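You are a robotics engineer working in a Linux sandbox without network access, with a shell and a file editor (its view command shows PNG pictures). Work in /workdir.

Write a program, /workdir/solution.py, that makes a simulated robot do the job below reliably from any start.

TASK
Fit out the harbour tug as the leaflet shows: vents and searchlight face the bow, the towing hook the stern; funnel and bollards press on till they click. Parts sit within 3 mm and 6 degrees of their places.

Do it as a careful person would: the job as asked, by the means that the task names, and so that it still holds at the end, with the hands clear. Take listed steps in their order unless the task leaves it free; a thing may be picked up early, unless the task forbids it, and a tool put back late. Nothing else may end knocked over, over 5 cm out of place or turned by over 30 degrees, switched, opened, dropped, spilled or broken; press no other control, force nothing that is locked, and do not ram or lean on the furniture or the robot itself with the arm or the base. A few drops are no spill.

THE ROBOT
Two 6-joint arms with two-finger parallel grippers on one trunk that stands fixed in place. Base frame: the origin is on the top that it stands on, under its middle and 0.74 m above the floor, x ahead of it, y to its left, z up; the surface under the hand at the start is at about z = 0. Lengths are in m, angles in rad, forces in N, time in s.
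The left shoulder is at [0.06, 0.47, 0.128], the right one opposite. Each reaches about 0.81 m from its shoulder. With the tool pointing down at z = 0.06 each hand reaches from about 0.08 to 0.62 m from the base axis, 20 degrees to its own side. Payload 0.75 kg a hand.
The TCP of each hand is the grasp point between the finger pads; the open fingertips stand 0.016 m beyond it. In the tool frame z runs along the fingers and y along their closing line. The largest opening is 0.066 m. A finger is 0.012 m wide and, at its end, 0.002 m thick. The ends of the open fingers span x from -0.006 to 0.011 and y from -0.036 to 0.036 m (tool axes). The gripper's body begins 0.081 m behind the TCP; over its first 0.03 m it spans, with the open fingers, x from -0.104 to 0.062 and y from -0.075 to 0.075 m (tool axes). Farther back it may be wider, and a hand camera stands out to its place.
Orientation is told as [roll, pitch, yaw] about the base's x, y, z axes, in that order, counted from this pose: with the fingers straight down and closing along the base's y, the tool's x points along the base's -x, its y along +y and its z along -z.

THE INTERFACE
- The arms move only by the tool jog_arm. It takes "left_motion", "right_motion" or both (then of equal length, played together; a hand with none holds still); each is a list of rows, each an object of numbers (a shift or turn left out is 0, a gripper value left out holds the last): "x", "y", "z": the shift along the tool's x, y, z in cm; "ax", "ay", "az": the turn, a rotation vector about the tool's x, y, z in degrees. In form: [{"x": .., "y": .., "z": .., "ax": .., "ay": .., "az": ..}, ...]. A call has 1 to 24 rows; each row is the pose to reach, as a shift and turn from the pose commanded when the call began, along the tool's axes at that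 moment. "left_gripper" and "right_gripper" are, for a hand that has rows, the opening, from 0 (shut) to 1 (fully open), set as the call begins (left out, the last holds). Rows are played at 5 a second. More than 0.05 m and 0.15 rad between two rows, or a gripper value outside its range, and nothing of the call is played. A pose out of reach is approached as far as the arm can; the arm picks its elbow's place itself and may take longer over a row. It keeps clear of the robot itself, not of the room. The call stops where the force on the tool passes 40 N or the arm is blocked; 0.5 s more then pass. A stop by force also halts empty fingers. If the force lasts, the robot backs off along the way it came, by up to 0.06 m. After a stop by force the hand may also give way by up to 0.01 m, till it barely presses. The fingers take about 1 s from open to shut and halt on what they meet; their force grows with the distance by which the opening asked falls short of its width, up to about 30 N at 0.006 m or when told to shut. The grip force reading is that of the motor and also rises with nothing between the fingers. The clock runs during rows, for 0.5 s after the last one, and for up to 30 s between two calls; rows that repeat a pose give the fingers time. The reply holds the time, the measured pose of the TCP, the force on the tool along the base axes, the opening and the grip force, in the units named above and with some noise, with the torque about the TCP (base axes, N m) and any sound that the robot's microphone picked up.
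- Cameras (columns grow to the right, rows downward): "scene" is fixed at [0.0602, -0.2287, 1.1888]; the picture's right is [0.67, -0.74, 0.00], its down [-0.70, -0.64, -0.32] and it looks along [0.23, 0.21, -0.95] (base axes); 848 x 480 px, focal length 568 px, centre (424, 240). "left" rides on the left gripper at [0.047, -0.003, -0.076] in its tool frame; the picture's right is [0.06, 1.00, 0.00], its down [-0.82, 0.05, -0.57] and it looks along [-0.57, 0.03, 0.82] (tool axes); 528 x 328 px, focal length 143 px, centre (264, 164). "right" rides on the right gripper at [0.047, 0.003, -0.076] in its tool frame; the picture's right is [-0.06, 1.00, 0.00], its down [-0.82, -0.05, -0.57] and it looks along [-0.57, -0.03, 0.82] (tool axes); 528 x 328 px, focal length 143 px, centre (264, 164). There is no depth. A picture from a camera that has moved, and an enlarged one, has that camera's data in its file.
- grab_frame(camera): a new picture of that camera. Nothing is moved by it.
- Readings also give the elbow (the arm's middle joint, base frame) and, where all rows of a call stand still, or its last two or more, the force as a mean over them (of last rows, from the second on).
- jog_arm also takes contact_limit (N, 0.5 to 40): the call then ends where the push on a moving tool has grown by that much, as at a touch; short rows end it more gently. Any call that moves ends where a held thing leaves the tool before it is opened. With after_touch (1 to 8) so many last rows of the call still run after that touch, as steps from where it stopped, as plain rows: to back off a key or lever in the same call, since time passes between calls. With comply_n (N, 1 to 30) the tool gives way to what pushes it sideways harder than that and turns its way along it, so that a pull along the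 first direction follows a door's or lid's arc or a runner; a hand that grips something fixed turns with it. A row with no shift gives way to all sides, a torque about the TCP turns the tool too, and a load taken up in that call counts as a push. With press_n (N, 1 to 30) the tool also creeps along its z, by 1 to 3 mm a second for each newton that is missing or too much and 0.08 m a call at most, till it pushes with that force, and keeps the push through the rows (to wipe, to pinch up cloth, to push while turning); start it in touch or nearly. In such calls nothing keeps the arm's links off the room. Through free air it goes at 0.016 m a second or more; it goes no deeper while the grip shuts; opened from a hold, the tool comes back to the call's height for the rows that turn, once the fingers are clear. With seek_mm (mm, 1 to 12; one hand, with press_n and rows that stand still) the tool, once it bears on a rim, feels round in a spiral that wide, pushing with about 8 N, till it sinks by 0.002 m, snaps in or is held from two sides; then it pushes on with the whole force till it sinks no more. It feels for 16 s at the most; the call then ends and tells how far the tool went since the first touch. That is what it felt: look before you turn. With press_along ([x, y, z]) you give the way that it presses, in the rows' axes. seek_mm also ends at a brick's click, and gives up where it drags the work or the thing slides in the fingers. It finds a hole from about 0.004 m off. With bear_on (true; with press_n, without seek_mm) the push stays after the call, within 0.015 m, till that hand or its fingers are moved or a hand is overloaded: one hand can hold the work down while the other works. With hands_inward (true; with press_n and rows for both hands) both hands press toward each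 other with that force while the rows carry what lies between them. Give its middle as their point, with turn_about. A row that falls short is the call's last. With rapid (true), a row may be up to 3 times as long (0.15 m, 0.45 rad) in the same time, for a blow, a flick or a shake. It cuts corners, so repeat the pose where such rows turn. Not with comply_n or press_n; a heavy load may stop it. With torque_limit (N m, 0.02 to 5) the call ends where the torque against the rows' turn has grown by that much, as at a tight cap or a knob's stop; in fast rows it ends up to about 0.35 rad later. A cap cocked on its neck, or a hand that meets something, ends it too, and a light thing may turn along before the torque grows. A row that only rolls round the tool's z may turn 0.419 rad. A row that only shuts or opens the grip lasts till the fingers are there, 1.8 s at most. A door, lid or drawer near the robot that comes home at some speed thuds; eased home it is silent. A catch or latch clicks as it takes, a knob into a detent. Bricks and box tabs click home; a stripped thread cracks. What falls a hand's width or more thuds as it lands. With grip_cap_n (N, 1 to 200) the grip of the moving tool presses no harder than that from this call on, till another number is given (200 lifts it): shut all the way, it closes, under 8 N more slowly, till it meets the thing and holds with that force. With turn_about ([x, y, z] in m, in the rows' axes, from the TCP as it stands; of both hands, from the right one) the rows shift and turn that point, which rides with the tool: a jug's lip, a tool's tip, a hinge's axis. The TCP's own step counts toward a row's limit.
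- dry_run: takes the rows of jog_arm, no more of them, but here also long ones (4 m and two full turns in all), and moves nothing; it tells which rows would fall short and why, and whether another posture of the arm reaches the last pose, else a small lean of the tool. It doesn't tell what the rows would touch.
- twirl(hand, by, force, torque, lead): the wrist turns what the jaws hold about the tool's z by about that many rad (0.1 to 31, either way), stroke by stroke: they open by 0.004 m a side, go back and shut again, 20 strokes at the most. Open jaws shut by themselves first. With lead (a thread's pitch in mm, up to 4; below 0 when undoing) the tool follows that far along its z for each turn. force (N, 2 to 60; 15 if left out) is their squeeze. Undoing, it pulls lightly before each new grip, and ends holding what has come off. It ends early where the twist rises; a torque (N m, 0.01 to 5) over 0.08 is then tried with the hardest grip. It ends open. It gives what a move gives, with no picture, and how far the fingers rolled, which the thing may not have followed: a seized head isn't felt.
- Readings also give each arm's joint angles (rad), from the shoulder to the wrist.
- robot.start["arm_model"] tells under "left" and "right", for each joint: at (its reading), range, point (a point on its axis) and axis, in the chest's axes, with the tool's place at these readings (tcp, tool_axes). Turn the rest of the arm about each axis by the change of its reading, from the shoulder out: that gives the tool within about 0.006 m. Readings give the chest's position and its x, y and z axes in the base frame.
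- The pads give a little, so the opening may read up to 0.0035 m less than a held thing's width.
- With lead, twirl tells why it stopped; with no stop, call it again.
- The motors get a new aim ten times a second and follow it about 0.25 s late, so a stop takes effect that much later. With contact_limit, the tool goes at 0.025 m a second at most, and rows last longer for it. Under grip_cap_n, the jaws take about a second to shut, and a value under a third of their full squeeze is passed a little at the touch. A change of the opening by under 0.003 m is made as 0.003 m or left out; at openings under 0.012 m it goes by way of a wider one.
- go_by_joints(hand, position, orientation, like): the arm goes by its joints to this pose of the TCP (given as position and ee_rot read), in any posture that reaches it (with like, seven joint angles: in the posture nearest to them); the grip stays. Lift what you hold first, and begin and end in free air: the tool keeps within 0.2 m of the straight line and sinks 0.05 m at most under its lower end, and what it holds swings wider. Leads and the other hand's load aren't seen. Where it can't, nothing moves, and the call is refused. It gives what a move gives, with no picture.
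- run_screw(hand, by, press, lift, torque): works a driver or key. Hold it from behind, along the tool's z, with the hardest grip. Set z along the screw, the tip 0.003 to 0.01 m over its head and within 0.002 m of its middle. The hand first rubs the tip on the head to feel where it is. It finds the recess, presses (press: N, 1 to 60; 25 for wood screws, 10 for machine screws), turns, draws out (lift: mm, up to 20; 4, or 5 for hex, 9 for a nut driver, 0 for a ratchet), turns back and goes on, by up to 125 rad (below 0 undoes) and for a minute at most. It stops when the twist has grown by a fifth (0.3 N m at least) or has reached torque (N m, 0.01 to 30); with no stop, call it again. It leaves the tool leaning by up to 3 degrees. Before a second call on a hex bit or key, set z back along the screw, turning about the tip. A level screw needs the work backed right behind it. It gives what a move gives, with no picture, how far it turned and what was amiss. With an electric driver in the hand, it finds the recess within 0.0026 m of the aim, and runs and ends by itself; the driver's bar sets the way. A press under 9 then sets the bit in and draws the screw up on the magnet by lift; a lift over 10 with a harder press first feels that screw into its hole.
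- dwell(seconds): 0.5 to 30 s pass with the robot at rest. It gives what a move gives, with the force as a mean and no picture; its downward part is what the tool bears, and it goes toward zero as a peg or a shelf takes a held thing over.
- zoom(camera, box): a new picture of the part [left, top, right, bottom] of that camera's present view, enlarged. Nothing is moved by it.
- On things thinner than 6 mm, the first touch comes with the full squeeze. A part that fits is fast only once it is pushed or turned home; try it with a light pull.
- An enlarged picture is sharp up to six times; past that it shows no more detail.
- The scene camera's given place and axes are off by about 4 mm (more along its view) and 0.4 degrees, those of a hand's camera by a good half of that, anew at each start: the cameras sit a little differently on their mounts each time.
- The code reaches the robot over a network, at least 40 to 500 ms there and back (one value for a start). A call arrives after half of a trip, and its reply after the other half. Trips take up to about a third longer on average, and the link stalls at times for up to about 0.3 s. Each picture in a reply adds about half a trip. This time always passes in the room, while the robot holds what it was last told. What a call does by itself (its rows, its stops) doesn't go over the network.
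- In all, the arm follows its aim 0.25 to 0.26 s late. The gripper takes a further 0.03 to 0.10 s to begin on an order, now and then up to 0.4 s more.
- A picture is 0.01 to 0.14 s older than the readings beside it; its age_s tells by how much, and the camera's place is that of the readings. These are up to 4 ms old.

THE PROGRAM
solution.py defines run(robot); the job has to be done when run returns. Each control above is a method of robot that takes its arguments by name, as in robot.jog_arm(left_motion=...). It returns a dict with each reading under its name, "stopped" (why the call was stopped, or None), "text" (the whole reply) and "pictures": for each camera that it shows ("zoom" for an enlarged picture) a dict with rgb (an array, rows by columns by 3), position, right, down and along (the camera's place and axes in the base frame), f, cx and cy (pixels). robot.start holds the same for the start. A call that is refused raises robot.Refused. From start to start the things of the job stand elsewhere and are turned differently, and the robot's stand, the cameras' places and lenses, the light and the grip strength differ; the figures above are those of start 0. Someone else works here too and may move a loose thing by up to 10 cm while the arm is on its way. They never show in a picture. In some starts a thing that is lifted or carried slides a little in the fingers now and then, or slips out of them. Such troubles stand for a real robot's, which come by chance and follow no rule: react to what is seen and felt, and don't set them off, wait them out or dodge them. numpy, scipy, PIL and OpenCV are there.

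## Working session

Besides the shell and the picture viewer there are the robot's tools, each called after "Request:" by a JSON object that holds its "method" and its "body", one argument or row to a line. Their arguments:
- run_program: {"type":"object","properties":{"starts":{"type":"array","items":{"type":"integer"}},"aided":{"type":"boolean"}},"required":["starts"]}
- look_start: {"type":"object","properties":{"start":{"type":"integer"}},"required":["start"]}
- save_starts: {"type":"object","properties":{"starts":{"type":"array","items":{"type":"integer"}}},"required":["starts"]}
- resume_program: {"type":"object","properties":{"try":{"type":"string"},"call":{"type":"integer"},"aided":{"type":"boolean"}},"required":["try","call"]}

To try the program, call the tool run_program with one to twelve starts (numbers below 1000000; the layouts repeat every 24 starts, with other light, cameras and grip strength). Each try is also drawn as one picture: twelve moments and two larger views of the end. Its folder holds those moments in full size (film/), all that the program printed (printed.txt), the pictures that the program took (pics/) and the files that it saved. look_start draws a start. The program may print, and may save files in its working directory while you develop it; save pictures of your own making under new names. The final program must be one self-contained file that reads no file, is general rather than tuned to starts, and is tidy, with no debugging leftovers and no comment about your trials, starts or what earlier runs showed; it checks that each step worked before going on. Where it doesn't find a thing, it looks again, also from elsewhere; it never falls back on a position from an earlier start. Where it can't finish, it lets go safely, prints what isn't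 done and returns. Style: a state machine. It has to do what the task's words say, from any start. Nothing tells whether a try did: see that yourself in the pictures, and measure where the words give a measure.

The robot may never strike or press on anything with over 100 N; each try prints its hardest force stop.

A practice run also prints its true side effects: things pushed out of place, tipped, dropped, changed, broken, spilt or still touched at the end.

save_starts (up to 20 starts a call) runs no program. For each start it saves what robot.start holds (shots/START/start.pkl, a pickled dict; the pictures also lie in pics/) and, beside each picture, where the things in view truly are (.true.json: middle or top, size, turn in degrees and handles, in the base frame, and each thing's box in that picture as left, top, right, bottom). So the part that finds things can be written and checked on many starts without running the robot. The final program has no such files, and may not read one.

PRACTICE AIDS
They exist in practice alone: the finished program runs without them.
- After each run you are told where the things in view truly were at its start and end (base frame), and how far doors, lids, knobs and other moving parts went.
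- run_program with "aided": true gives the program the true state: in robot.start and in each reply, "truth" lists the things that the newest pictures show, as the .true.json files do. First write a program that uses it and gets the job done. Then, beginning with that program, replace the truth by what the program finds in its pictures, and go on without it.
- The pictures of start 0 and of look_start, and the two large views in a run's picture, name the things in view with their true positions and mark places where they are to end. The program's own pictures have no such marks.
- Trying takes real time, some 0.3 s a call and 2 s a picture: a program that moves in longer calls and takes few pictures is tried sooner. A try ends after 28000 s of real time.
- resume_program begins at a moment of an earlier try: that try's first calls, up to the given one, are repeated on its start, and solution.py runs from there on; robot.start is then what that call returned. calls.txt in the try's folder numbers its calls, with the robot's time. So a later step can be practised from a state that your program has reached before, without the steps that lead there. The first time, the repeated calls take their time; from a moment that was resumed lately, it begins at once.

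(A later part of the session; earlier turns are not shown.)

```bash
cd /workdir && cat src/l_job.py
```

```text
# ---------------------------------------------------------------- the job


class Job:
    """The state machine: each state does one step, checks it, and gives the next state."""

    MOST_TRIES, MOST_PRESSES, MOST_SEARCHES, MOST_TROUBLES = 16, 3, 4, 40
    BUILT_OVER = (2, 3, 7, 8)

    def __init__(self, robot):
        self.rig = Rig(robot, self.hear)
        self.site = Site(self.rig)
        self.arms = list(self.rig.arms.values())
        self.slot = self.move = self.thing = self.arm = self.seat = self.hunch = None
        self.most_fitted = self.tries = self.misses = self.searches = self.troubles = self.repeats = self.pecks = 0
        self.upset = self.quitting = False
        self.stations, self.fits, self.last_seen = [], [], None

    def hear(self, snapped):
        """Notes that the clicking part nearest to a hand has snapped home, or has popped off again."""
        def distance(slot):
            return min(gap(arm.pose(), self.site.place_of(slot))[0] for arm in self.arms)
        if self.site.hull_start is not None:
            slot = min((slot for slot in self.site.slots if slot.kind.clicks), key=distance)
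            slot.clicked, slot.reviewed = snapped, False

    def wake(self):
        for arm in self.arms:
            arm.take_up()
        for arm in self.arms:
            park(self.site, arm)
        return self.find_hull

    def find_hull(self):
        """Looks for the hull from above, or else with the hands' cameras."""
        site = self.site
        if site.find_hull(self.rig.shoot("scene")):
            return self.measure
        for arm in self.arms:
            travel(site, arm, arm.chain.solve(tool_at([0.33, arm.chain.base[1, 3] / 4, 0.3], 0))[0])
            if site.find_hull(self.rig.shoot(arm.side)):
                return self.measure
        return self.give_up

    def measure(self):
        """Finds the leaflet's stand, and how the arms' readings are off."""
        site = self.site
        for arm in self.arms:
            park(site, arm)
        shot = self.rig.shoot("scene")
        site.find_leaflet(shot)
        site.learn_from_hull(self.rig.shoot("scene", apply(site.hull(), HULL.box), 0.03))
        for arm in self.arms:
            calibrate(site, arm)
            park(site, arm)
        site.find_leaflet(shot)
        self.last_seen = site.hull()[:3, 3]
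        return self.survey

    def survey(self):
        """Looks over the whole table from above."""
        site = self.site
        for arm in self.arms:
            park(site, arm)
        site.unseen = table_points(site)
        scan(site, "scene", self.upset)
        return self.inspect

    def inspect(self):
        """Takes a hand's camera to one part that is unsure, or to one place that has been hidden."""
        site = self.site
        unsure = [thing for thing in site.loose() if thing.wants_a_look()]
        if unsure:
            thing = min(unsure, key=lambda thing: min(np.linalg.norm(thing.middle() - arm.pose()[:3, 3]) for arm in self.arms))
            arm = look_at(site, thing.skin(), 0.19 + 0.05 * bool(site.missing()), [thing], thing.eyes)
            thing.eyes.append(self.rig.eye(arm.side if arm else "scene")[:3, 3])
        elif site.missing() and len(site.unseen):
            near = np.linalg.norm(site.unseen[:, None] - site.unseen, axis=2) < 0.07
            best = np.argmax(near.sum(1) / (0.3 + np.linalg.norm(site.unseen - self.last_seen, axis=1)) ** 4)
            arm = look_at(site, site.unseen[near[best]], 0.25)
            site.unseen = site.unseen[np.linalg.norm(site.unseen - site.unseen[best], axis=1) > 0.03]
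        else:
            return self.search_deck if site.missing() and self.stations else self.choose
        if arm:
            scan(site, arm.side, self.upset)
        return self.inspect

    def look_about(self):
        """Looks for a part near the hand, when it isn't where it was thought to be."""
        site, thing = self.site, self.thing
        if thing in site.things:
            site.things.remove(thing)
        self.last_seen = thing.middle()
        deck_first = self.last_seen[2] > 0.07 and self.misses % 3 < 2
        self.stations = deck_stations(site, self.last_seen, 0.16) if deck_first else []
        if deck_first:
            take_stock_aboard(site, self.rig.shoot(self.arm.side, thing.corners(), 0.04))
        scan(site, self.arm.side, self.upset)
        return self.search_deck

    def search_deck(self):
        """Looks for missing parts on one stretch of the deck."""
        site = self.site
        if not site.missing():
            return self.inspect
        if not self.stations:
            return self.survey
        points = self.stations.pop(0)
        arm = look_at(site, points, 0.2, [slot.thing for slot in site.fitted()], slant=0.25 * self.searches)
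        if arm:
            site.learn_from_hull(self.rig.zoom(arm.side, *CLEAR_OF_FINGERS))
            take_stock_aboard(site, self.rig.shoot(arm.side, points, 0.02))
        return self.search_deck

    def choose(self):
        """Turns to the next slot, once the parts that it would cover have had a second look."""
        site, self.thing, self.move = self.site, None, None
        slot = next((slot for slot in site.slots if not slot.thing), None)
        due = [done for done in site.fitted() if not done.reviewed
               and (not slot or done.step < slot.step and (done.step in self.BUILT_OVER or done.wants_click()))]
        if self.quitting or not slot and not due:
            return self.finish
        self.slot = due[0] if due else slot
        if due:
            return self.review
        if any(thing.wants_a_look() for thing in site.loose()):
            return self.inspect
        if site.missing() and self.searches < (self.MOST_SEARCHES if slot.kind in site.missing() else 1):
            self.searches, self.upset = self.searches + 1, True
            self.stations = deck_stations(site, self.last_seen, 1.0) if slot.kind in site.missing() else []
            return self.survey
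        self.tries = 1 if len(site.fitted()) > self.most_fitted else self.tries + 1
        self.most_fitted = max(self.most_fitted, len(site.fitted()))
        return self.plan_move if site.loose(slot.kind) and self.tries <= self.MOST_TRIES else self.give_up

    def plan_move(self):
        """Plans the next move: one that keeps a later part within reach, or else one for the slot."""
        site, kind, move = self.site, self.slot.kind, None
        for thing in site.loose() if self.slot.step > 2 else ():
            if not move and not thing.vetted and thing.kind is not kind:
                move = forestall(site, thing)
                thing.vetted = not move or self.tries > 5
        if not move:
            self.misses += 1
            move, cost, self.slot = plan(site, kind)
            for thing in site.loose(kind) if cost > 3 * EASY_COST else ():
                other = make_room(site, thing) or (None if move else fetch(site, thing))
                if other:
                    move = other
                    break
            if not move or self.misses % 4 == 0:
                things = [move.thing] if move else site.loose(kind)
                move = next(filter(None, (shove_aside(site, thing) for thing in things if not thing.aboard())), move)
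        if not move:
            for thing in site.loose(kind):
                thing.sure, thing.eyes = thing.aboard(), []
            return self.inspect
        self.move, self.thing, self.arm, self.repeats, self.hunch = move, move.thing, move.arm, 0, None
        return self.shove if isinstance(move, Shove) else self.approach

    def shove(self):
        """Slides a part that the fingers can't get round to a freer place."""
        site, thing, arm, take = self.site, self.thing, self.arm, self.move.take
        go_above(site, take, take.empty, take.opening)
        before = thing.middle()
        if look_again(site, self.rig.shoot(arm.side, thing.corners(), 0.03), thing):
            if np.linalg.norm(thing.middle() - before) > 5 * MM:
                return self.choose
            self.upset = True
            for shift in [0.01 * unit(take.empty), 0 * UP] + take.loaded:
                go(arm, shifted(take.tool, shift), 0.008)
        return self.look_about

    def approach(self):
        """Takes the hand near the part, and has a last look at how that lies."""
        site, thing, move, planned = self.site, self.thing, self.move, self.move.take
        go_above(site, planned, planned.empty, planned.opening)
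        held, room = inverse(thing.pose) @ planned.tool, Room(site.solids([thing]))
        tight = room.for_hand(planned.tool[None], planned.opening)[0]
        if not look_again(site, self.rig.shoot(self.arm.side, thing.corners(), 0.03), thing):
            return self.look_about
        tool, room = thing.pose @ held, Room(site.solids([thing]))
        take = Stance(room, thing.kind, thing.pose).best_access(self.arm, tool[None], [planned.grip], move.width)
        self.repeats += 1
        if not take or take.cost > planned.cost + EASY_COST or self.repeats > 3:
            shift, turn = gap(tool, planned.tool)
            if shift > 4 * MM or turn > 5 * DEG or room.for_hand(planned.tool[None], planned.opening)[0] < tight - 3 * MM:
                return self.choose
            planned.tool = shifted(planned.tool, apply(tool, PAD[:3, 3]) - apply(planned.tool, PAD[:3, 3]))
            return self.pick
        shift, turn = gap(shifted(take.tool, take.empty), shifted(planned.tool, planned.empty))
        move.take = take
        return self.approach if shift > 0.012 or turn > 0.15 else self.pick

    def pick(self):
        thing, arm, take = self.thing, self.arm, self.move.take
        go(arm, shifted(take.tool, take.empty))
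        if thing.aboard():
            self.site.doubt_fitted()
        if not grasp(take, thing, self.move.width):
            self.upset = True
            arm.shunned.append(take.tool)
            arm.set_fingers(take.opening)
            go(arm, shifted(take.tool, take.empty))
            return self.look_about
        thing.holder, arm.load, self.repeats = arm, thing, 0
        for shift in take.loaded:
            go(arm, shifted(take.tool, shift))
        return self.carry

    def carry(self):
        """Takes the part to just over its target, or over the open table if it sits badly in the fingers."""
        move, arm = self.move, self.arm
        self.repeats += 1
        leave = self.repeats < 5 and move.target.access_with(arm, self.thing.grip, move.width)
        if not leave or leave.cost > move.worst_leave:
            move.target, leave = place_for_load(self.site, arm, move.width) or way_back(self.site, move)
            move.worst_leave = leave.cost + 2 * EASY_COST
        move.leave = leave
        go_above(self.site, leave, leave.loaded[-1])
        return self.align

    def align(self):
        """Looks at how the part sits in the fingers, and at where it is to go."""
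        site, move, arm, thing = self.site, self.move, self.arm, self.thing
        if is_empty(arm, move.width):
            raise Trouble("the part is gone from the fingers")
        study_grip(site, arm)
        shift, turn = gap(move.leave.grip, thing.grip)
        if (shift > 4 * MM or turn > 6 * DEG) and self.repeats < 6:
            return self.carry
        self.seat = move.leave.tool @ move.leave.grip
        if move.target.seated:
            self.seat = study_ground(site, arm, self.slot) @ inverse(move.target.pose) @ self.seat
            self.hunch, self.pecks = (self.hunch, self.pecks) if self.hunch else (Hunch(), 0)
            if not self.slot.bearer or self.slot.bearer.reviewed:
                return self.insert
            self.repeats = 5
            return self.carry
        take_stock(site, self.rig.shoot(arm.side, apply(self.seat, thing.model.box), 0.04))
        room, leave = Room(site.solids()), move.leave
        if min(room.for_load(self.seat[None], thing.model), room.for_hand(leave.tool[None], leave.opening)) < LEAST_ROOM:
            self.repeats = max(self.repeats, 5)
            return self.carry if self.repeats < 8 else self.set_down
        return self.set_down

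    def set_down(self):
        thing, arm = self.thing, self.arm
        tool = self.seat @ inverse(thing.grip)
        go(arm, shifted(tool, 0.008 * UP))
        bear_down(arm, shifted(tool, -MM * UP), 1.0, 0.006)
        thing.pose, thing.cov = self.seat, level_doubt(self.seat, 3, 0.5, 0.4, 4)
        thing.moves, thing.vetted, thing.holder = thing.moves + 1, True, None
        self.let_go(0.0)
        return self.choose

    def insert(self):
        """Makes one try at the seat; after a miss the grip is looked at anew."""
        site, thing, arm, slot = self.site, self.thing, self.arm, self.slot
        self.pecks += 1
        if try_seat(site, arm, slot, self.seat, self.hunch, 5.0 if thing.kind.clicks else 5.0 + min(2 * self.tries, 8)):
            site.fit_into(slot, thing)
            self.fits = []
            self.let_go(1.5)
            return self.verify
        study_grip(site, arm)
        shift, turn = gap(self.move.leave.grip, thing.grip)
        if self.pecks % 6 and shift < 4 * MM and turn < 6 * DEG:
            return self.insert
        go(arm, shifted(arm.pose(), 0.02 * UP))
        arm.take_up()
        if self.pecks >= 12 + 2 * min(self.tries, 4):
            arm.shunned.append(self.move.leave.tool)
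            self.repeats = 5
        return self.carry

    def let_go(self, force):
        """Centres the part, opens the fingers while it bears on its seat with a force, and draws the hand away."""
        arm, leave = self.arm, self.move.leave
        nudge = np.clip(1.5 * (self.seat - arm.pose() @ self.thing.grip)[:3, 3], -MM, MM) * [1, 1, 0]
        arm.load, self.misses = None, 0
        arm.slide(shifted(arm.pose(), nudge), push=-force * UP)
        here = arm.pose()
        arm.set_fingers(leave.opening)
        if gap(here, arm.pose())[0] > 1.5 * MM:
            ease_to(arm, here, (1.0, 1.0, 1.0), 2)
        go(arm, shifted(here, leave.empty))

    def review(self):
        """Goes for a second look at a fitted part, from a side that shows its height."""
        site, thing = self.site, self.slot.thing
        self.thing, self.slot.reviewed, thing.eyes, self.fits = thing, True, [], []
        if not seen_aslant(site, self.arm, thing):
            self.arm = look_at(site, thing.skin(), 0.18, [thing], slant=0.7) or self.arm
        return self.verify

    def verify(self):
        """Looks whether the part sits in its place, and again from elsewhere if it doesn't seem to."""
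        site, thing, slot = self.site, self.thing, self.slot
        if self.fits:
            self.arm = look_at(site, thing.skin(), 0.17, [thing], thing.eyes, 0.6) or self.arm
        self.seat = study_ground(site, self.arm, slot)
        shot = self.rig.shoot(self.arm.side, apply(self.seat, thing.model.box), 0.014)
        fit, seated = study_seated(site, shot, thing, self.seat)
        thing.eyes.append(shot.pose()[:3, 3])
        self.fits.append(fit)
        if not seated:
            if len(self.fits) == 1 and self.move and not borne_out(fit):
                return self.feel
            return self.verify if len(self.fits) < 3 else self.mend
        play = np.clip((inverse(self.seat) @ fit.pose)[:3, 3], -MM, MM) * [0.6, 0.6, 0]
        thing.pose, self.searches = site.place_of(slot) @ frame(play), 0
        return self.press if slot.wants_click() and slot.presses < self.MOST_PRESSES else self.choose

    def feel(self):
        """Shuts the fingers that have just let go of a part, in case it has stayed on one of them."""
        thing, arm = self.thing, self.arm
        arm.set_fingers(0.0)
        if is_empty(arm, self.move.width):
            arm.set_fingers(self.move.leave.opening)
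            return self.verify
        self.slot.clear()
        thing.slot, thing.holder, arm.load, self.repeats = None, arm, thing, 0
        return self.carry

    def mend(self):
        """Decides what is to be done about a part that isn't in its place."""
        thing, slot, fit = self.thing, self.slot, max(self.fits, key=lambda fit: fit.support)
        if borne_out(fit) and on_its_stud(thing.kind, self.seat, fit.pose) and slot.presses < 2 and thing.votes.argmax() == 0:
            return self.press
        slot.clear()
        self.site.doubt_fitted()
        thing.slot, self.upset = None, True
        if not borne_out(fit):
            return self.look_about
        thing.pose = fit.pose
        thing.face_as_seen()
        thing.cov = level_doubt(thing.pose, 1, 1, 2, 2)
        return self.choose

    def press(self):
        """Presses a part home with the shut fingertips."""
        site, thing, slot = self.site, self.thing, self.slot
        slot.presses, thing.eyes, self.fits, self.move = slot.presses + 1, [], [], None
        access = way_to_press(site, thing)
        if access:
            self.arm = arm = access.arm
            go_above(site, access, access.empty, 0.0)
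            top = apply(study_ground(site, arm, slot), thing.kind.crown)
            tool = shifted(access.tool, top - apply(thing.pose, thing.kind.crown))
            ease_to(arm, shifted(tool, (thing.kind.entry + 3 * MM) * UP), (0.8, 0.8, 1.5), 3)
            bear_down(arm, tool, 4.0)
            press_home(arm, slot, 28 + 2 * slot.presses if thing.kind.clicks else 20)
            go(arm, shifted(tool, 0.01 * UP))
            go(arm, shifted(tool, access.empty))
            arm.set_fingers(FULL_OPENING / 2)
            if slot.wants_click():
                arm.shunned.append(access.tool)
        return self.verify

    def recover(self):
        """Gets the arms going again after a step went wrong."""
        site, arm, thing = self.site, self.arm, self.thing
        self.troubles += 1
        self.quitting |= self.troubles > self.MOST_TROUBLES
        if self.troubles > self.MOST_TROUBLES + 6:
            return self.report
        if arm and arm.load:
            self.rig.call("dwell", seconds=1.0)
            if is_empty(arm, self.move.width):
                thing.pose, thing.holder, arm.load = arm.pose() @ thing.grip, None, None
                return self.find_dropped
        for one in self.arms:
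            if one.adrift:
                back_off(site, one)
        if arm and arm.load:
            arm.shunned.append(self.move.leave.tool)
            self.repeats = max(self.repeats, 5 * self.quitting)
            return self.carry
        if self.quitting:
            return self.finish
        if self.last_seen is None:
            return self.find_hull if site.hull_start is None else self.measure
        if thing and thing.slot:
            return self.verify
        if self.move:
            self.move.arm.shunned.append(self.move.take.tool)
        return self.inspect

    def find_dropped(self):
        """Frees the hand from which a part has slipped; over its seat, the part may have fallen into place."""
        thing, arm, slot = self.thing, self.arm, self.slot
        self.upset = True
        self.site.things.remove(thing)
        for one in self.arms:
            back_off(self.site, one)
        arm.set_fingers(FULL_OPENING)
        if not self.move.target.seated or np.linalg.norm((thing.pose - self.move.target.pose)[:2, 3]) > 0.01:
            return self.look_about
        self.site.things.append(thing)
        self.site.fit_into(slot, thing)
        self.fits, self.move = [], None
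        return self.verify

    def give_up(self):
        self.quitting = True
        return self.finish

    def finish(self):
        for arm in self.arms:
            park(self.site, arm)
        return self.report

    def report(self):
        undone = [slot.kind.name + (" (no click was heard)" if slot.thing else "")
                  for slot in self.site.slots if not slot.thing or slot.wants_click()]
        print("Not fitted: " + ", ".join(undone) if undone else "The tug is fitted out.")


def run(robot):
    job = Job(robot)
    state = job.wake
    while state:
        try:
            state = state()
        except (Trouble, ValueError, IndexError, cv2.error):
            state = job.recover
```

```bash
cd /workdir && cat src/j_plan.py
```

```text
# ---------------------------------------------------------------- choosing grasps

LEAST_ROOM = -1.5 * MM
SPARE_OPENINGS = np.array([14, 9, 5.5]) * MM
PAD = frame([PAD_MIDDLE * MM, 0, 12 * MM])
# Where room is short the hand may stand askew to a part, which then turns in line with the pads as they close.
SKEW_ANGLES = np.array([(roll, twist) for roll in (0, 8, -8, 16, -16, 24, -24) for twist in (0, 14, -14, 28, -28)]) * DEG
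SKEWS = PAD @ frames(np.zeros(3), spin(0, SKEW_ANGLES[:, 0]) @ spin(2, SKEW_ANGLES[:, 1])) @ inverse(PAD)
SKEW_COSTS = np.abs(SKEW_ANGLES) @ [9.0, 4.0] + np.maximum(np.abs(SKEW_ANGLES) - 20 * DEG, 0) @ [12.0, 12.0]
STAGING_COST, EASY_COST, HARD_COST = 3.0, 3.0, 8.5


def strain(arm, tools):
    """How awkward tool poses are for an arm; infinite where it can't take them."""
    higher = tools.copy()
    higher[..., 2, 3] += 0.035
    slack = np.minimum(arm.chain.solve(tools)[1], arm.chain.solve(higher)[1])
    lean = np.arccos(np.clip(-tools[..., 2, 2], -1, 1))
    lowest = (tools[..., 2, :3] @ HAND_CORNERS.T).min(-1) + tools[..., 2, 3]
    reach = np.linalg.norm(tools[..., :2, 3] - arm.chain.base[:2, 3], axis=-1)
    cost = 0.6 * lean + 2 * lean ** 2 + 8 * np.maximum(0.25 - slack, 0) + 10 * np.maximum(reach - 0.56, 0)
    for failed in arm.shunned:
        near = np.linalg.norm(tools[..., :3, 3] - failed[:3, 3], axis=-1) < 0.025
        cost = cost + 2.5 * near * np.exp(8 * ((tools[..., :3, :3] * failed[:3, :3]).sum((-1, -2)) - 3))
    return np.where((slack > 0.02) & (lean < 95 * DEG) & (lowest > 0.008), cost, np.inf)


def tightness(room):
    return (np.maximum(6 * MM - room, 0) / (3 * MM)) ** 2


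def girth(model, T):
    """The opening at which the finger blades just clear a part that has the pose T in the tool frame."""
    x, y, z = apply(T, model.points).T / MM
    back = FINGERTIP - z
    between = (back > -1) & (back < 35) & (np.abs(x - PAD_MIDDLE + 0.08 * back) < 6 + 0.28 * back)
    return 2 * (np.abs(y) - 0.1 * np.maximum(back, 0))[between].max(initial=0) * MM


class Access:
    """How a hand gets at a part: the tool's pose, the opening, and shifts that lead away empty and loaded."""

    def __init__(self, arm, tool, grip, opening, empty, loaded, cost):
        self.arm, self.tool, self.grip, self.opening = arm, tool, grip, opening
        self.empty, self.loaded, self.cost = empty, loaded, cost


class Stance:
    """A pose in which a part is to be taken or left; it is seated if it fits into something there."""

    def __init__(self, room, kind, pose, seated=False, askew=False):
        self.room, self.kind, self.pose, self.seated, self.known = room, kind, pose, seated, {}
        self.skews, self.weight = len(SKEWS) if askew else 1, 1.5 if seated else 1.0

    def own_room(self, tools, opening, pose=None):
        """The least room between the hand and the part itself at each of the tool's poses."""
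        model, tools = self.kind.model, inverse(self.pose if pose is None else pose) @ tools
        room = model.cover.distance(carried(tools, hand_at(opening)), 0.02).reshape(len(tools), -1) - 0.5 * HAND_ROOM
        if self.kind.slender:
            fingers = Cover([(solid, np.eye(4)) for solid in finger_solids(opening) + HAND_BODY])
            room = np.c_[room, fingers.distance(carried(np.linalg.inv(tools), model.points), 0.02).reshape(len(tools), -1)]
        return room.min(1)

    def reachable(self, arm, tool, shifts):
        tools = frames(tool[:3, 3] + shifts, tool[:3, :3])
        postures, slack = arm.chain.solve(tools)
        return tools, np.where(slack > 0, self.room.for_links(arm, postures), -1)

    def leads_out(self, arm, tool, opening, load=None):
        """Whether the arm can rise into free air from a tool pose."""
        q = arm.chain.solve(tool)[0]
        return any(True for _ in Router(self.room, arm, [q], opening, load, 0.006).ways_up(q, 0.25))

    def way_empty(self, arm, tool, opening):
        """The least room on the way that frees the open hand, and its shift."""
        best = (LEAST_ROOM, None)
        for way in (-tool[:3, 2], UP, unit(UP - tool[:3, 2]))[:3 if tool[2, 2] > -0.99 else 1]:
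            for length in (0.045, 0.03, 0.07, 0.1, 0.13):
                tools, links = self.reachable(arm, tool, np.outer(np.linspace(0, length, 9)[1:], way))
                own = self.own_room(tools, opening)
                room = min(links.min(), self.room.for_hand(tools, opening).min(), own.min() + 3 * MM)
                if room <= best[0] and length < 0.04:
                    break
                if room > best[0] and own[-1] > 0.009 and self.leads_out(arm, tools[-1], opening):
                    best = (room, length * way)
                    break
            if best[0] > 5 * MM:
                break
        return best

    def way_loaded(self, arm, tool, grip, width):
        """The shifts that lift the part clear, sideways first if it lies under or hard by something."""
        sideways = [[reach * rot_z(turn)[:, 0] + 3 * MM * UP] for reach in (0.012, 0.025, 0.045)
                    for turn in np.arange(8) * np.pi / 4]
        held = tool @ grip
        start = self.room.for_load(held[None], self.kind.model, floor=False)[0]
        for first in [[]] + sideways * (not self.seated):
            corners = [0 * UP] + first + [sum(first) + (self.kind.entry * self.seated + 0.025) * UP]
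            shifts = np.concatenate([np.linspace(a, b, 5)[1:] for a, b in zip(corners, corners[1:])])
            rooms = self.room.for_load(frames(held[:3, 3] + shifts, held[:3, :3]), self.kind.model, floor=False)
            if not self.seated and (rooms < np.minimum(start - 0.5 * MM + 0.1 * np.linalg.norm(shifts, axis=1), 3 * MM)).any():
                continue
            tools, links = self.reachable(arm, tool, shifts)
            if min(links.min(), self.room.for_hand(tools, width).min()) > LEAST_ROOM and self.leads_out(
                    arm, tools[-1], width, (self.kind.model, grip)):
                return corners[1:]
        return None

    def blindness(self, arm, tool):
        """The cost of other things hiding the part's foot from the hand's camera, just before the part goes in."""
        points, lift = self.kind.model.points, (self.kind.entry + 0.02) * UP
        foot = apply(self.pose, points[points[:, 2] < 5 * MM][::4]) + lift
        return END_ON * self.room.cover.hides(foot, apply(tool, arm.lens()[:3, 3]) + lift).mean()

    def access(self, arm, tool, grip, width):
        """The best way for a hand to get at the part from a tool pose, to hold it with a grip, or None."""
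        least = max(girth(self.kind.model, inverse(tool) @ self.pose), width)
        if not arm.load and (least > FULL_OPENING - 4 * MM or self.own_room(np.eye(4)[None], width + 3.2 * MM, grip)[0] < 0):
            return None
        openings, best, loaded = np.unique(np.clip(least + SPARE_OPENINGS, 0.013, FULL_OPENING))[::-1], None, None
        blind = self.blindness(arm, tool) if self.seated else 0.0
        for opening in openings:
            cost = (openings[0] - opening) / (8 * MM) + blind
            shanks_shut = np.where(HAND_ROOM > 0, width, opening)
            room = min(self.room.for_hand(tool[None], spread_by)[0] for spread_by in (opening, shanks_shut))
            if room < LEAST_ROOM or best and best.cost <= cost + tightness(room):
                continue
            on_the_way, empty = self.way_empty(arm, tool, opening)
            loaded = loaded or empty is not None and self.way_loaded(arm, tool, grip, width)
            if loaded is None:
                return None
            cost += tightness(min(room, on_the_way)) + 1.5 * (len(loaded or ()) > 1)
            if empty is not None and (not best or cost < best.cost):
                best = Access(arm, tool, grip, opening, empty, loaded, cost)
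        return best

    def best_access(self, arm, tools, grips, width, extras=0.0, bounds=None):
        """The best access from any of some tool poses, which have extra costs and are known to cost their bounds."""
        costs, best = strain(arm, tools) + extras, None
        bounds = costs if bounds is None else bounds
        for k in np.argsort(bounds)[:min(np.isfinite(bounds).sum(), 10)]:
            if best and best.cost <= bounds[k] + 0.3:
                break
            access = self.access(arm, tools[k], grips[k], width)
            if access:
                access.cost += costs[k]
                best = access if not best or access.cost < best.cost else best
        return best

    def access_with(self, arm, grip, width):
        """The best access for a part that is held already."""
        tools = self.pose @ self.kind.equals @ inverse(grip)
        return self.best_access(arm, tools, [grip] * len(tools), width)

    def bounds(self, arm):
        """The least that each grasp can cost at each skew, by a rough check."""
        if arm not in self.known:
            tools = self.pose @ self.kind.grasps[:, None] @ SKEWS[:self.skews]
            costs = strain(arm, tools) + SKEW_COSTS[:self.skews]
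            costs[self.seated & (self.kind.costs >= MAKESHIFT)] = np.inf
            near = np.isfinite(costs)
            openings = np.broadcast_to(self.kind.widths[:, None], near.shape)[near] + SPARE_OPENINGS[-1]
            rooms = self.room.roughly_for_hand(tools[near], np.minimum(openings, FULL_OPENING))
            costs[near] += np.where(rooms > LEAST_ROOM, tightness(rooms), np.inf)
            self.known[arm] = costs
        return self.known[arm]

    def family_bounds(self, arm):
        """For each grasp that heads a family, the least that any grasp in it can cost."""
        bounds = np.full(len(self.kind.grasps), np.inf)
        np.minimum.at(bounds, self.kind.families, self.weight * self.bounds(arm).min(1))
        return bounds

    def family_access(self, arm, family):
        if (arm, family) not in self.known:
            members = self.kind.families == family
            grasps = self.kind.grasps[members]
            self.known[arm, family] = self.best_access(
                arm, (self.pose @ grasps[:, None] @ SKEWS[:self.skews]).reshape(-1, 4, 4),
                np.repeat(np.linalg.inv(grasps), self.skews, 0), self.kind.widths[family],
                np.tile(SKEW_COSTS[:self.skews], len(grasps)), self.bounds(arm)[members].ravel())
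        return self.known[arm, family]


class Move:
    """One pick and place with a grasp of a certain family."""

    def __init__(self, thing, target, family, take, leave):
        self.thing, self.target, self.take, self.leave = thing, target, take, leave
        self.arm, self.width = take.arm, thing.kind.widths[family]
        self.worst_leave = leave.cost + 2 * EASY_COST / target.weight
        self.cost = thing.kind.costs[family] + take.cost + target.weight * leave.cost


def by_cost(arms, stances, most):
    """Arms and families of grasps, in the order of the least that they can cost at all of some stances."""
    bounds = np.array([sum(stance.family_bounds(arm) for stance in stances) + stances[0].kind.costs for arm in arms])
    for index in np.argsort(bounds, axis=None)[:min(most, np.isfinite(bounds).sum())]:
        yield bounds.flat[index], arms[index // bounds.shape[1]], index % bounds.shape[1]


def best_move(arms, thing, source, target, limit=np.inf):
    """The cheapest move between two stances that costs less than the limit, or None."""
    best = None
    for bound, arm, family in by_cost(arms, (source, target), 80):
        if bound >= (best.cost - 0.3 if best else limit):
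            break
        take = source.family_access(arm, family)
        leave = take and target.family_access(arm, family)
        move = leave and Move(thing, target, family, take, leave)
        if move and move.cost < (best.cost if best else limit):
            best = move
    return best


def workable(arms, stance, count):
    """Some arms and families of grasps that can get at a stance, with their costs, the cheapest first."""
    found = []
    for bound, arm, family in by_cost(arms, [stance], 120):
        if len(found) >= count and bound > min(entry[0] for entry in found) - 0.3:
            break
        access = stance.family_access(arm, family)
        if access:
            found.append((access.cost + stance.kind.costs[family], arm, family))
    return sorted(found, key=lambda entry: entry[0])[:count]


def least_cost(arms, stance):
    return min((cost for cost, _, _ in workable(arms, stance, 1)), default=np.inf)


def source_of(arms, room, thing):
    """A part's stance where it is, with skewed grasps if no plain one is easy."""
    plain = Stance(room, thing.kind, thing.pose)
    return plain if least_cost(arms, plain) < EASY_COST else Stance(room, thing.kind, thing.pose, askew=True)


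def free_places(site, thing, keep_clear):
    """Some places spread over the open table where a part could be left, and what speaks against each."""
    places = np.stack(np.meshgrid(np.arange(0.03, 0.53, 0.02), np.arange(-0.42, 0.43, 0.02), [0.0]), -1).reshape(-1, 3)
    hull, cover = site.hull()[:3, 3], Cover(site.solids([thing]) + list(keep_clear))
    places = places[(places[:, 0] < hull[0] + 0.05) | (np.abs(places[:, 1] - hull[1]) > 0.25)]
    radius = np.linalg.norm(thing.model.size[:2]) / 2
    spare = np.min([cover.distance(places + z * UP, radius + 0.08) for z in (0.012, 0.04, 0.07)], 0) - radius
    costs = np.where(spare > 0.012, 25 * (0.08 - spare) + np.linalg.norm(places - thing.middle(), axis=1), np.inf)
    reach = np.linalg.norm([places - arm.chain.base[:3, 3] for arm in site.rig.arms.values()], axis=2).min(0)
    costs += 30 * np.maximum(reach - 0.47, 0)
    found = []
    while len(found) < 10 and np.isfinite(costs.min()):
        found.append((costs.min(), places[costs.argmin()]))
        costs[np.linalg.norm(places - found[-1][1], axis=1) < 0.09] = np.inf
    return found


def stages(site, thing, rest, stances, keep_clear):
    """Poses of a part in one rest on the open table, each with the least that moves to some stances can cost."""
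    kind, places = thing.kind, free_places(site, thing, keep_clear)
    turns = spin(2, np.arange(12) * np.pi / 6 / (kind.turns if abs(rest[2, 2]) > 0.99 else 1))
    poses = np.array([frame(place, turn) @ rest for _, place in places for turn in turns]).reshape(-1, 4, 4)
    tools = rest @ kind.grasps
    clear = (tools[:, 2, 2] < 0.1) & (Room([]).roughly_for_hand(tools, kind.widths + SPARE_OPENINGS[-1]) > LEAST_ROOM)
    least = np.full((len(stances), len(poses)), np.inf)
    for arm in site.rig.arms.values():
        bounds = np.array([stance.family_bounds(arm) + kind.costs for stance in stances])[:, kind.families]
        useful = clear & np.isfinite(bounds).any(0)
        strains = strain(arm, poses[:, None] @ kind.grasps[useful])
        least = np.minimum(least, (bounds[:, None, useful] + strains).min(2, initial=np.inf))
    costs = least.sum(0) + np.repeat([cost for cost, _ in places], len(turns))
    return [(cost, pose) for cost, pose in zip(costs, poses) if cost < np.inf]


def move_by_stages(site, thing, source, target, limit=np.inf, keep_clear=()):
    """The first of two moves that take a part to its target by way of the table, and their cost together."""
    kind, arms, best = thing.kind, list(site.rig.arms.values()), None
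    rests = [rest for rest in kind.rests if rest[2, 2] > (-0.2 if thing.fallen() or kind.clicks else 0.9)]
    found = [entry for rest in rests for entry in stages(site, thing, rest, (source, target), keep_clear)]
    tried = []
    for bound, pose in sorted(found, key=lambda entry: entry[0]):
        if len(tried) > (5 if best else 15) or bound > limit + 0.5:
            break
        if sum(gap(pose, other)[0] < 0.03 for other in tried) < 3:
            tried.append(pose)
            second = best_move(arms, thing, Stance(target.room, kind, pose), target, limit)
            first = second and best_move(arms, thing, source, Stance(source.room, kind, pose), limit - second.cost)
            if first:
                best, limit = first, first.cost + second.cost
    return best, limit


def move_aside(site, thing, source, keep_clear=()):
    """A move that takes a part to a free place, as upright as it can be turned."""
    for rest in sorted(thing.kind.rests, key=lambda rest: -rest[2, 2]):
        for _, pose in sorted(stages(site, thing, rest, [source], keep_clear), key=lambda entry: entry[0])[:24:4]:
            move = best_move(list(site.rig.arms.values()), thing, source, Stance(source.room, thing.kind, pose))
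            if move:
                return move
    return None


def plan(site, kind):
    """The next move that brings a part of a kind toward a slot, what it costs to get there, and the slot."""
    arms, best = list(site.rig.arms.values()), (None, np.inf, None)
    sources = {thing: source_of(arms, Room(site.solids([thing])), thing) for thing in site.loose(kind)}
    room = Room(site.solids(list(sources)))
    targets = {slot: Stance(room, kind, site.place_of(slot), True) for slot in site.slots_for(kind)}
    pairs = [(thing, slot, (sources[thing], targets[slot])) for thing in sources for slot in targets]
    pairs.sort(key=lambda pair: min((bound for bound, _, _ in by_cost(arms, pair[2], 1)), default=np.inf))
    for thing, slot, (source, target) in pairs:
        move = best_move(arms, thing, source, target, best[1] - 0.3)
        best = (move, move.cost, slot) if move else best
    for thing, slot, (source, target) in pairs:
        staging = STAGING_COST * (1 + thing.moves)
        if best[1] < staging + 4 * kind.clicks or best[0] and not best[0].target.seated:
            break
        move, cost = move_by_stages(site, thing, source, target, best[1] - staging)
        best = (move, cost + staging, slot) if move else best
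    return best


def fetch(site, thing, keep_clear=()):
    """A move that takes a part to where it will be easy to fit from."""
    slot = site.slots_for(thing.kind)[-1]
    source = source_of(list(site.rig.arms.values()), Room(site.solids([thing])), thing)
    target = Stance(Room(site.solids([thing], slot)), thing.kind, site.place_of(slot), True)
    return move_by_stages(site, thing, source, target, np.inf, keep_clear)[0] or move_aside(site, thing, source, keep_clear)


def make_room(site, thing):
    """A move that takes away a loose part which keeps the hand from another, if that helps much."""
    arms, others = list(site.rig.arms.values()), [other for other in site.loose() if other is not thing]
    alone = source_of(arms, Room(site.solids(site.loose())), thing)
    now = least_cost(arms, source_of(arms, Room(site.solids([thing])), thing))
    for cost, arm, family in workable(arms, alone, 4):
        take = alone.family_access(arm, family)
        tools = frames(take.tool[:3, 3] + np.linspace(0 * UP, take.empty, 6), take.tool[:3, :3])
        rooms = [Room(other.model.placed(other.pose)).for_hand(tools, take.opening, floor=False).min() for other in others]
        swept_out = [(solid, tool) for tool in tools[::5] for solid in HAND_BODY + finger_solids(take.opening)]
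        for k in np.argsort(rooms) if cost < now - STAGING_COST else ():
            move = rooms[k] < 5 * MM and fetch(site, others[k], swept_out)
            if move and move.take.cost < now:
                return move
    return None


def forestall(site, thing):
    """A move that is needed now because the parts fitted meanwhile would keep the hand from a part, or None."""
    arms, slot = list(site.rig.arms.values()), site.slots_for(thing.kind)[-1]
    gone = [other for other in site.loose() if site.slots_for(other.kind)[-1].step < slot.step] + [thing]
    later = least_cost(arms, source_of(arms, Room(site.solids(gone, slot)), thing))
    if later < EASY_COST + 1:
        return None
    now = least_cost(arms, source_of(arms, Room(site.solids([thing])), thing))
    alone = least_cost(arms, source_of(arms, Room(site.solids(site.loose())), thing))
    move = alone < later - STAGING_COST and (make_room(site, thing) or now < later - 1 and fetch(site, thing))
    return move or later > HARD_COST and (fetch(site, thing) or shove_aside(site, thing)) or None


def place_for_load(site, arm, width):
    """A stance on the open table, and its access, in which the part can be left that an arm holds; or None."""
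    thing, room = arm.load, Room(site.solids())
    places, hanging = free_places(site, thing, ()), frame(axes=DOWNWARD) @ thing.grip
    lowest = min(apply(hanging, thing.model.points)[:, 2].min(), -(FINGERTIP + 2) * MM)
    for rest in sorted(thing.kind.rests, key=lambda rest: -rest[2, 2]) + [shifted(hanging, -lowest * UP)]:
        poses = np.array([frame(place, turn) @ rest for _, place in places for turn in spin(2, np.arange(12) * np.pi / 6)])
        strains = strain(arm, poses[:, None] @ thing.kind.equals @ inverse(thing.grip)).min(1)
        costs = strains + np.repeat([cost for cost, _ in places], 12)
        for k in np.argsort(costs)[:min(8, (strains < 2 * EASY_COST).sum())]:
            stance = Stance(room, thing.kind, poses[k])
            access = stance.access_with(arm, thing.grip, width)
            if access:
                return stance, access
    return None


def way_back(site, move):
    """A stance, and its access, in which a held part goes back to where it was taken from."""
    take, grip = move.take, move.thing.grip
    return (Stance(Room(site.solids()), move.thing.kind, take.tool @ grip),
            Access(take.arm, take.tool, grip, take.opening, take.empty, take.loaded, take.cost))


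def pointing(tips, leans):
    """Tool poses that bring the shut fingertips to a point, in many turns at each of some leans."""
    turns = np.arange(12) * np.pi / 6
    axes = np.array([rot_z(turn) @ rot_y(lean) @ rot_z(twist - turn) @ DOWNWARD
                     for lean in leans for turn in (turns[:1] if lean == 0 else turns) for twist in turns])
    return frames(tips - axes @ [PAD_MIDDLE * MM, 0, FINGERTIP * MM], axes)


def rough_cost(room, arm, tools, opening=0.0):
    """Roughly what it costs to hold the empty hand at each of some tool poses."""
    costs = strain(arm, tools)
    near = np.isfinite(costs)
    rooms = room.roughly_for_hand(tools[near], np.full(near.sum(), opening))
    costs[near] += np.where(rooms > LEAST_ROOM, tightness(rooms), np.inf)
    return costs


def way_to_press(site, thing):
    """The best access for shut fingers to the top of a part that stands in its seat, or None."""
    top = apply(thing.pose, thing.kind.crown)
    tools, stance, found = pointing(top, (0, 0.12, 0.25)), Stance(Room(site.solids([thing])), thing.kind, thing.pose), []
    for arm in site.rig.arms.values():
        costs = rough_cost(stance.room, arm, tools) + np.linalg.norm(top - arm.chain.base[:3, 3]) * 4
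        for k in np.argsort(costs)[:min(6, np.isfinite(costs).sum())]:
            room, empty = stance.way_empty(arm, shifted(tools[k], 6 * MM * UP), 0.0)
            if empty is not None:
                found.append(Access(arm, tools[k], None, 0.0, empty, None, costs[k] + tightness(room)))
    return min(found, key=lambda access: access.cost, default=None)


class Shove:
    """A slide of a part along the table by shut fingers, which follow the loaded shifts of their access."""

    def __init__(self, thing, take):
        self.thing, self.take, self.arm = thing, take, take.arm


def shoves(site, thing, room):
    """The slides for which a part has room, each with how freely a hand can come down on where it ends."""
    least = min(room.for_load(thing.pose[None], thing.model, floor=False)[0] - MM, 3 * MM)
    for way in spin(2, np.arange(16) * np.pi / 8)[:, :, 0]:
        slides = np.outer(np.arange(1, 11) * 0.01, way)
        free = room.for_load(frames(thing.pose[:3, 3] + slides, thing.pose[:3, :3]), thing.model, floor=False) > least
        for slide in slides[np.cumprod(free & on_table(thing.middle() + 1.5 * slides)) > 0][3::3]:
            tools = pointing((thing.middle() + slide) * [1, 1, 0] + 0.008 * UP, (0, 0.3))
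            costs = np.min([rough_cost(room, arm, tools, 0.05) for arm in site.rig.arms.values()], 0)
            yield slide, np.exp(-costs / EASY_COST).mean()


def shove_aside(site, thing):
    """A shove that takes a part to where it should be easier to get hold of, or None."""
    room, points, found = Room(site.solids([thing])), apply(thing.pose, thing.model.points), []
    low = points[points[:, 2] < 0.028]
    for slide, freedom in shoves(site, thing, room):
        way, middle = unit(slide), low.mean(0) * [1, 1, 0]
        tools = pointing(middle + (((low - middle) @ way).min() - 0.011) * way + 6 * MM * UP, (0, 0.25, 0.5, 0.75))
        for arm in site.rig.arms.values() if freedom > 0 else ():
            costs = rough_cost(room, arm, tools) - np.log(freedom) * 2 - 1.5 * tools[:, :3, 2] @ way
            for k in np.argsort(costs)[:min(6, np.isfinite(costs).sum())]:
                path = frames(tools[k, :3, 3] + np.linspace(0, slide + 5 * MM * way, 6), tools[k, :3, :3])
                found.append((costs[k] + rough_cost(room, arm, path).max(), arm, path))
    stance = Stance(room, thing.kind, thing.pose)
    for cost, arm, path in sorted((entry for entry in found if entry[0] < np.inf), key=lambda entry: entry[0])[:40]:
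        slide = path[-1, :3, 3] - path[0, :3, 3]
        if room.for_hand(path, 0.0).min() > LEAST_ROOM and stance.own_room(path[:1], 0.0)[0] > 2 * MM:
            first = stance.way_empty(arm, path[0], 0.0)[1]
            last = Stance(room, thing.kind, shifted(thing.pose, slide)).way_empty(arm, path[-1], 0.0)[1]
            if first is not None and last is not None:
                back = slide - 4 * MM * unit(slide)
                return Shove(thing, Access(arm, path[0], None, 0.0, first, [slide, back, back + last], cost))
    return None
```

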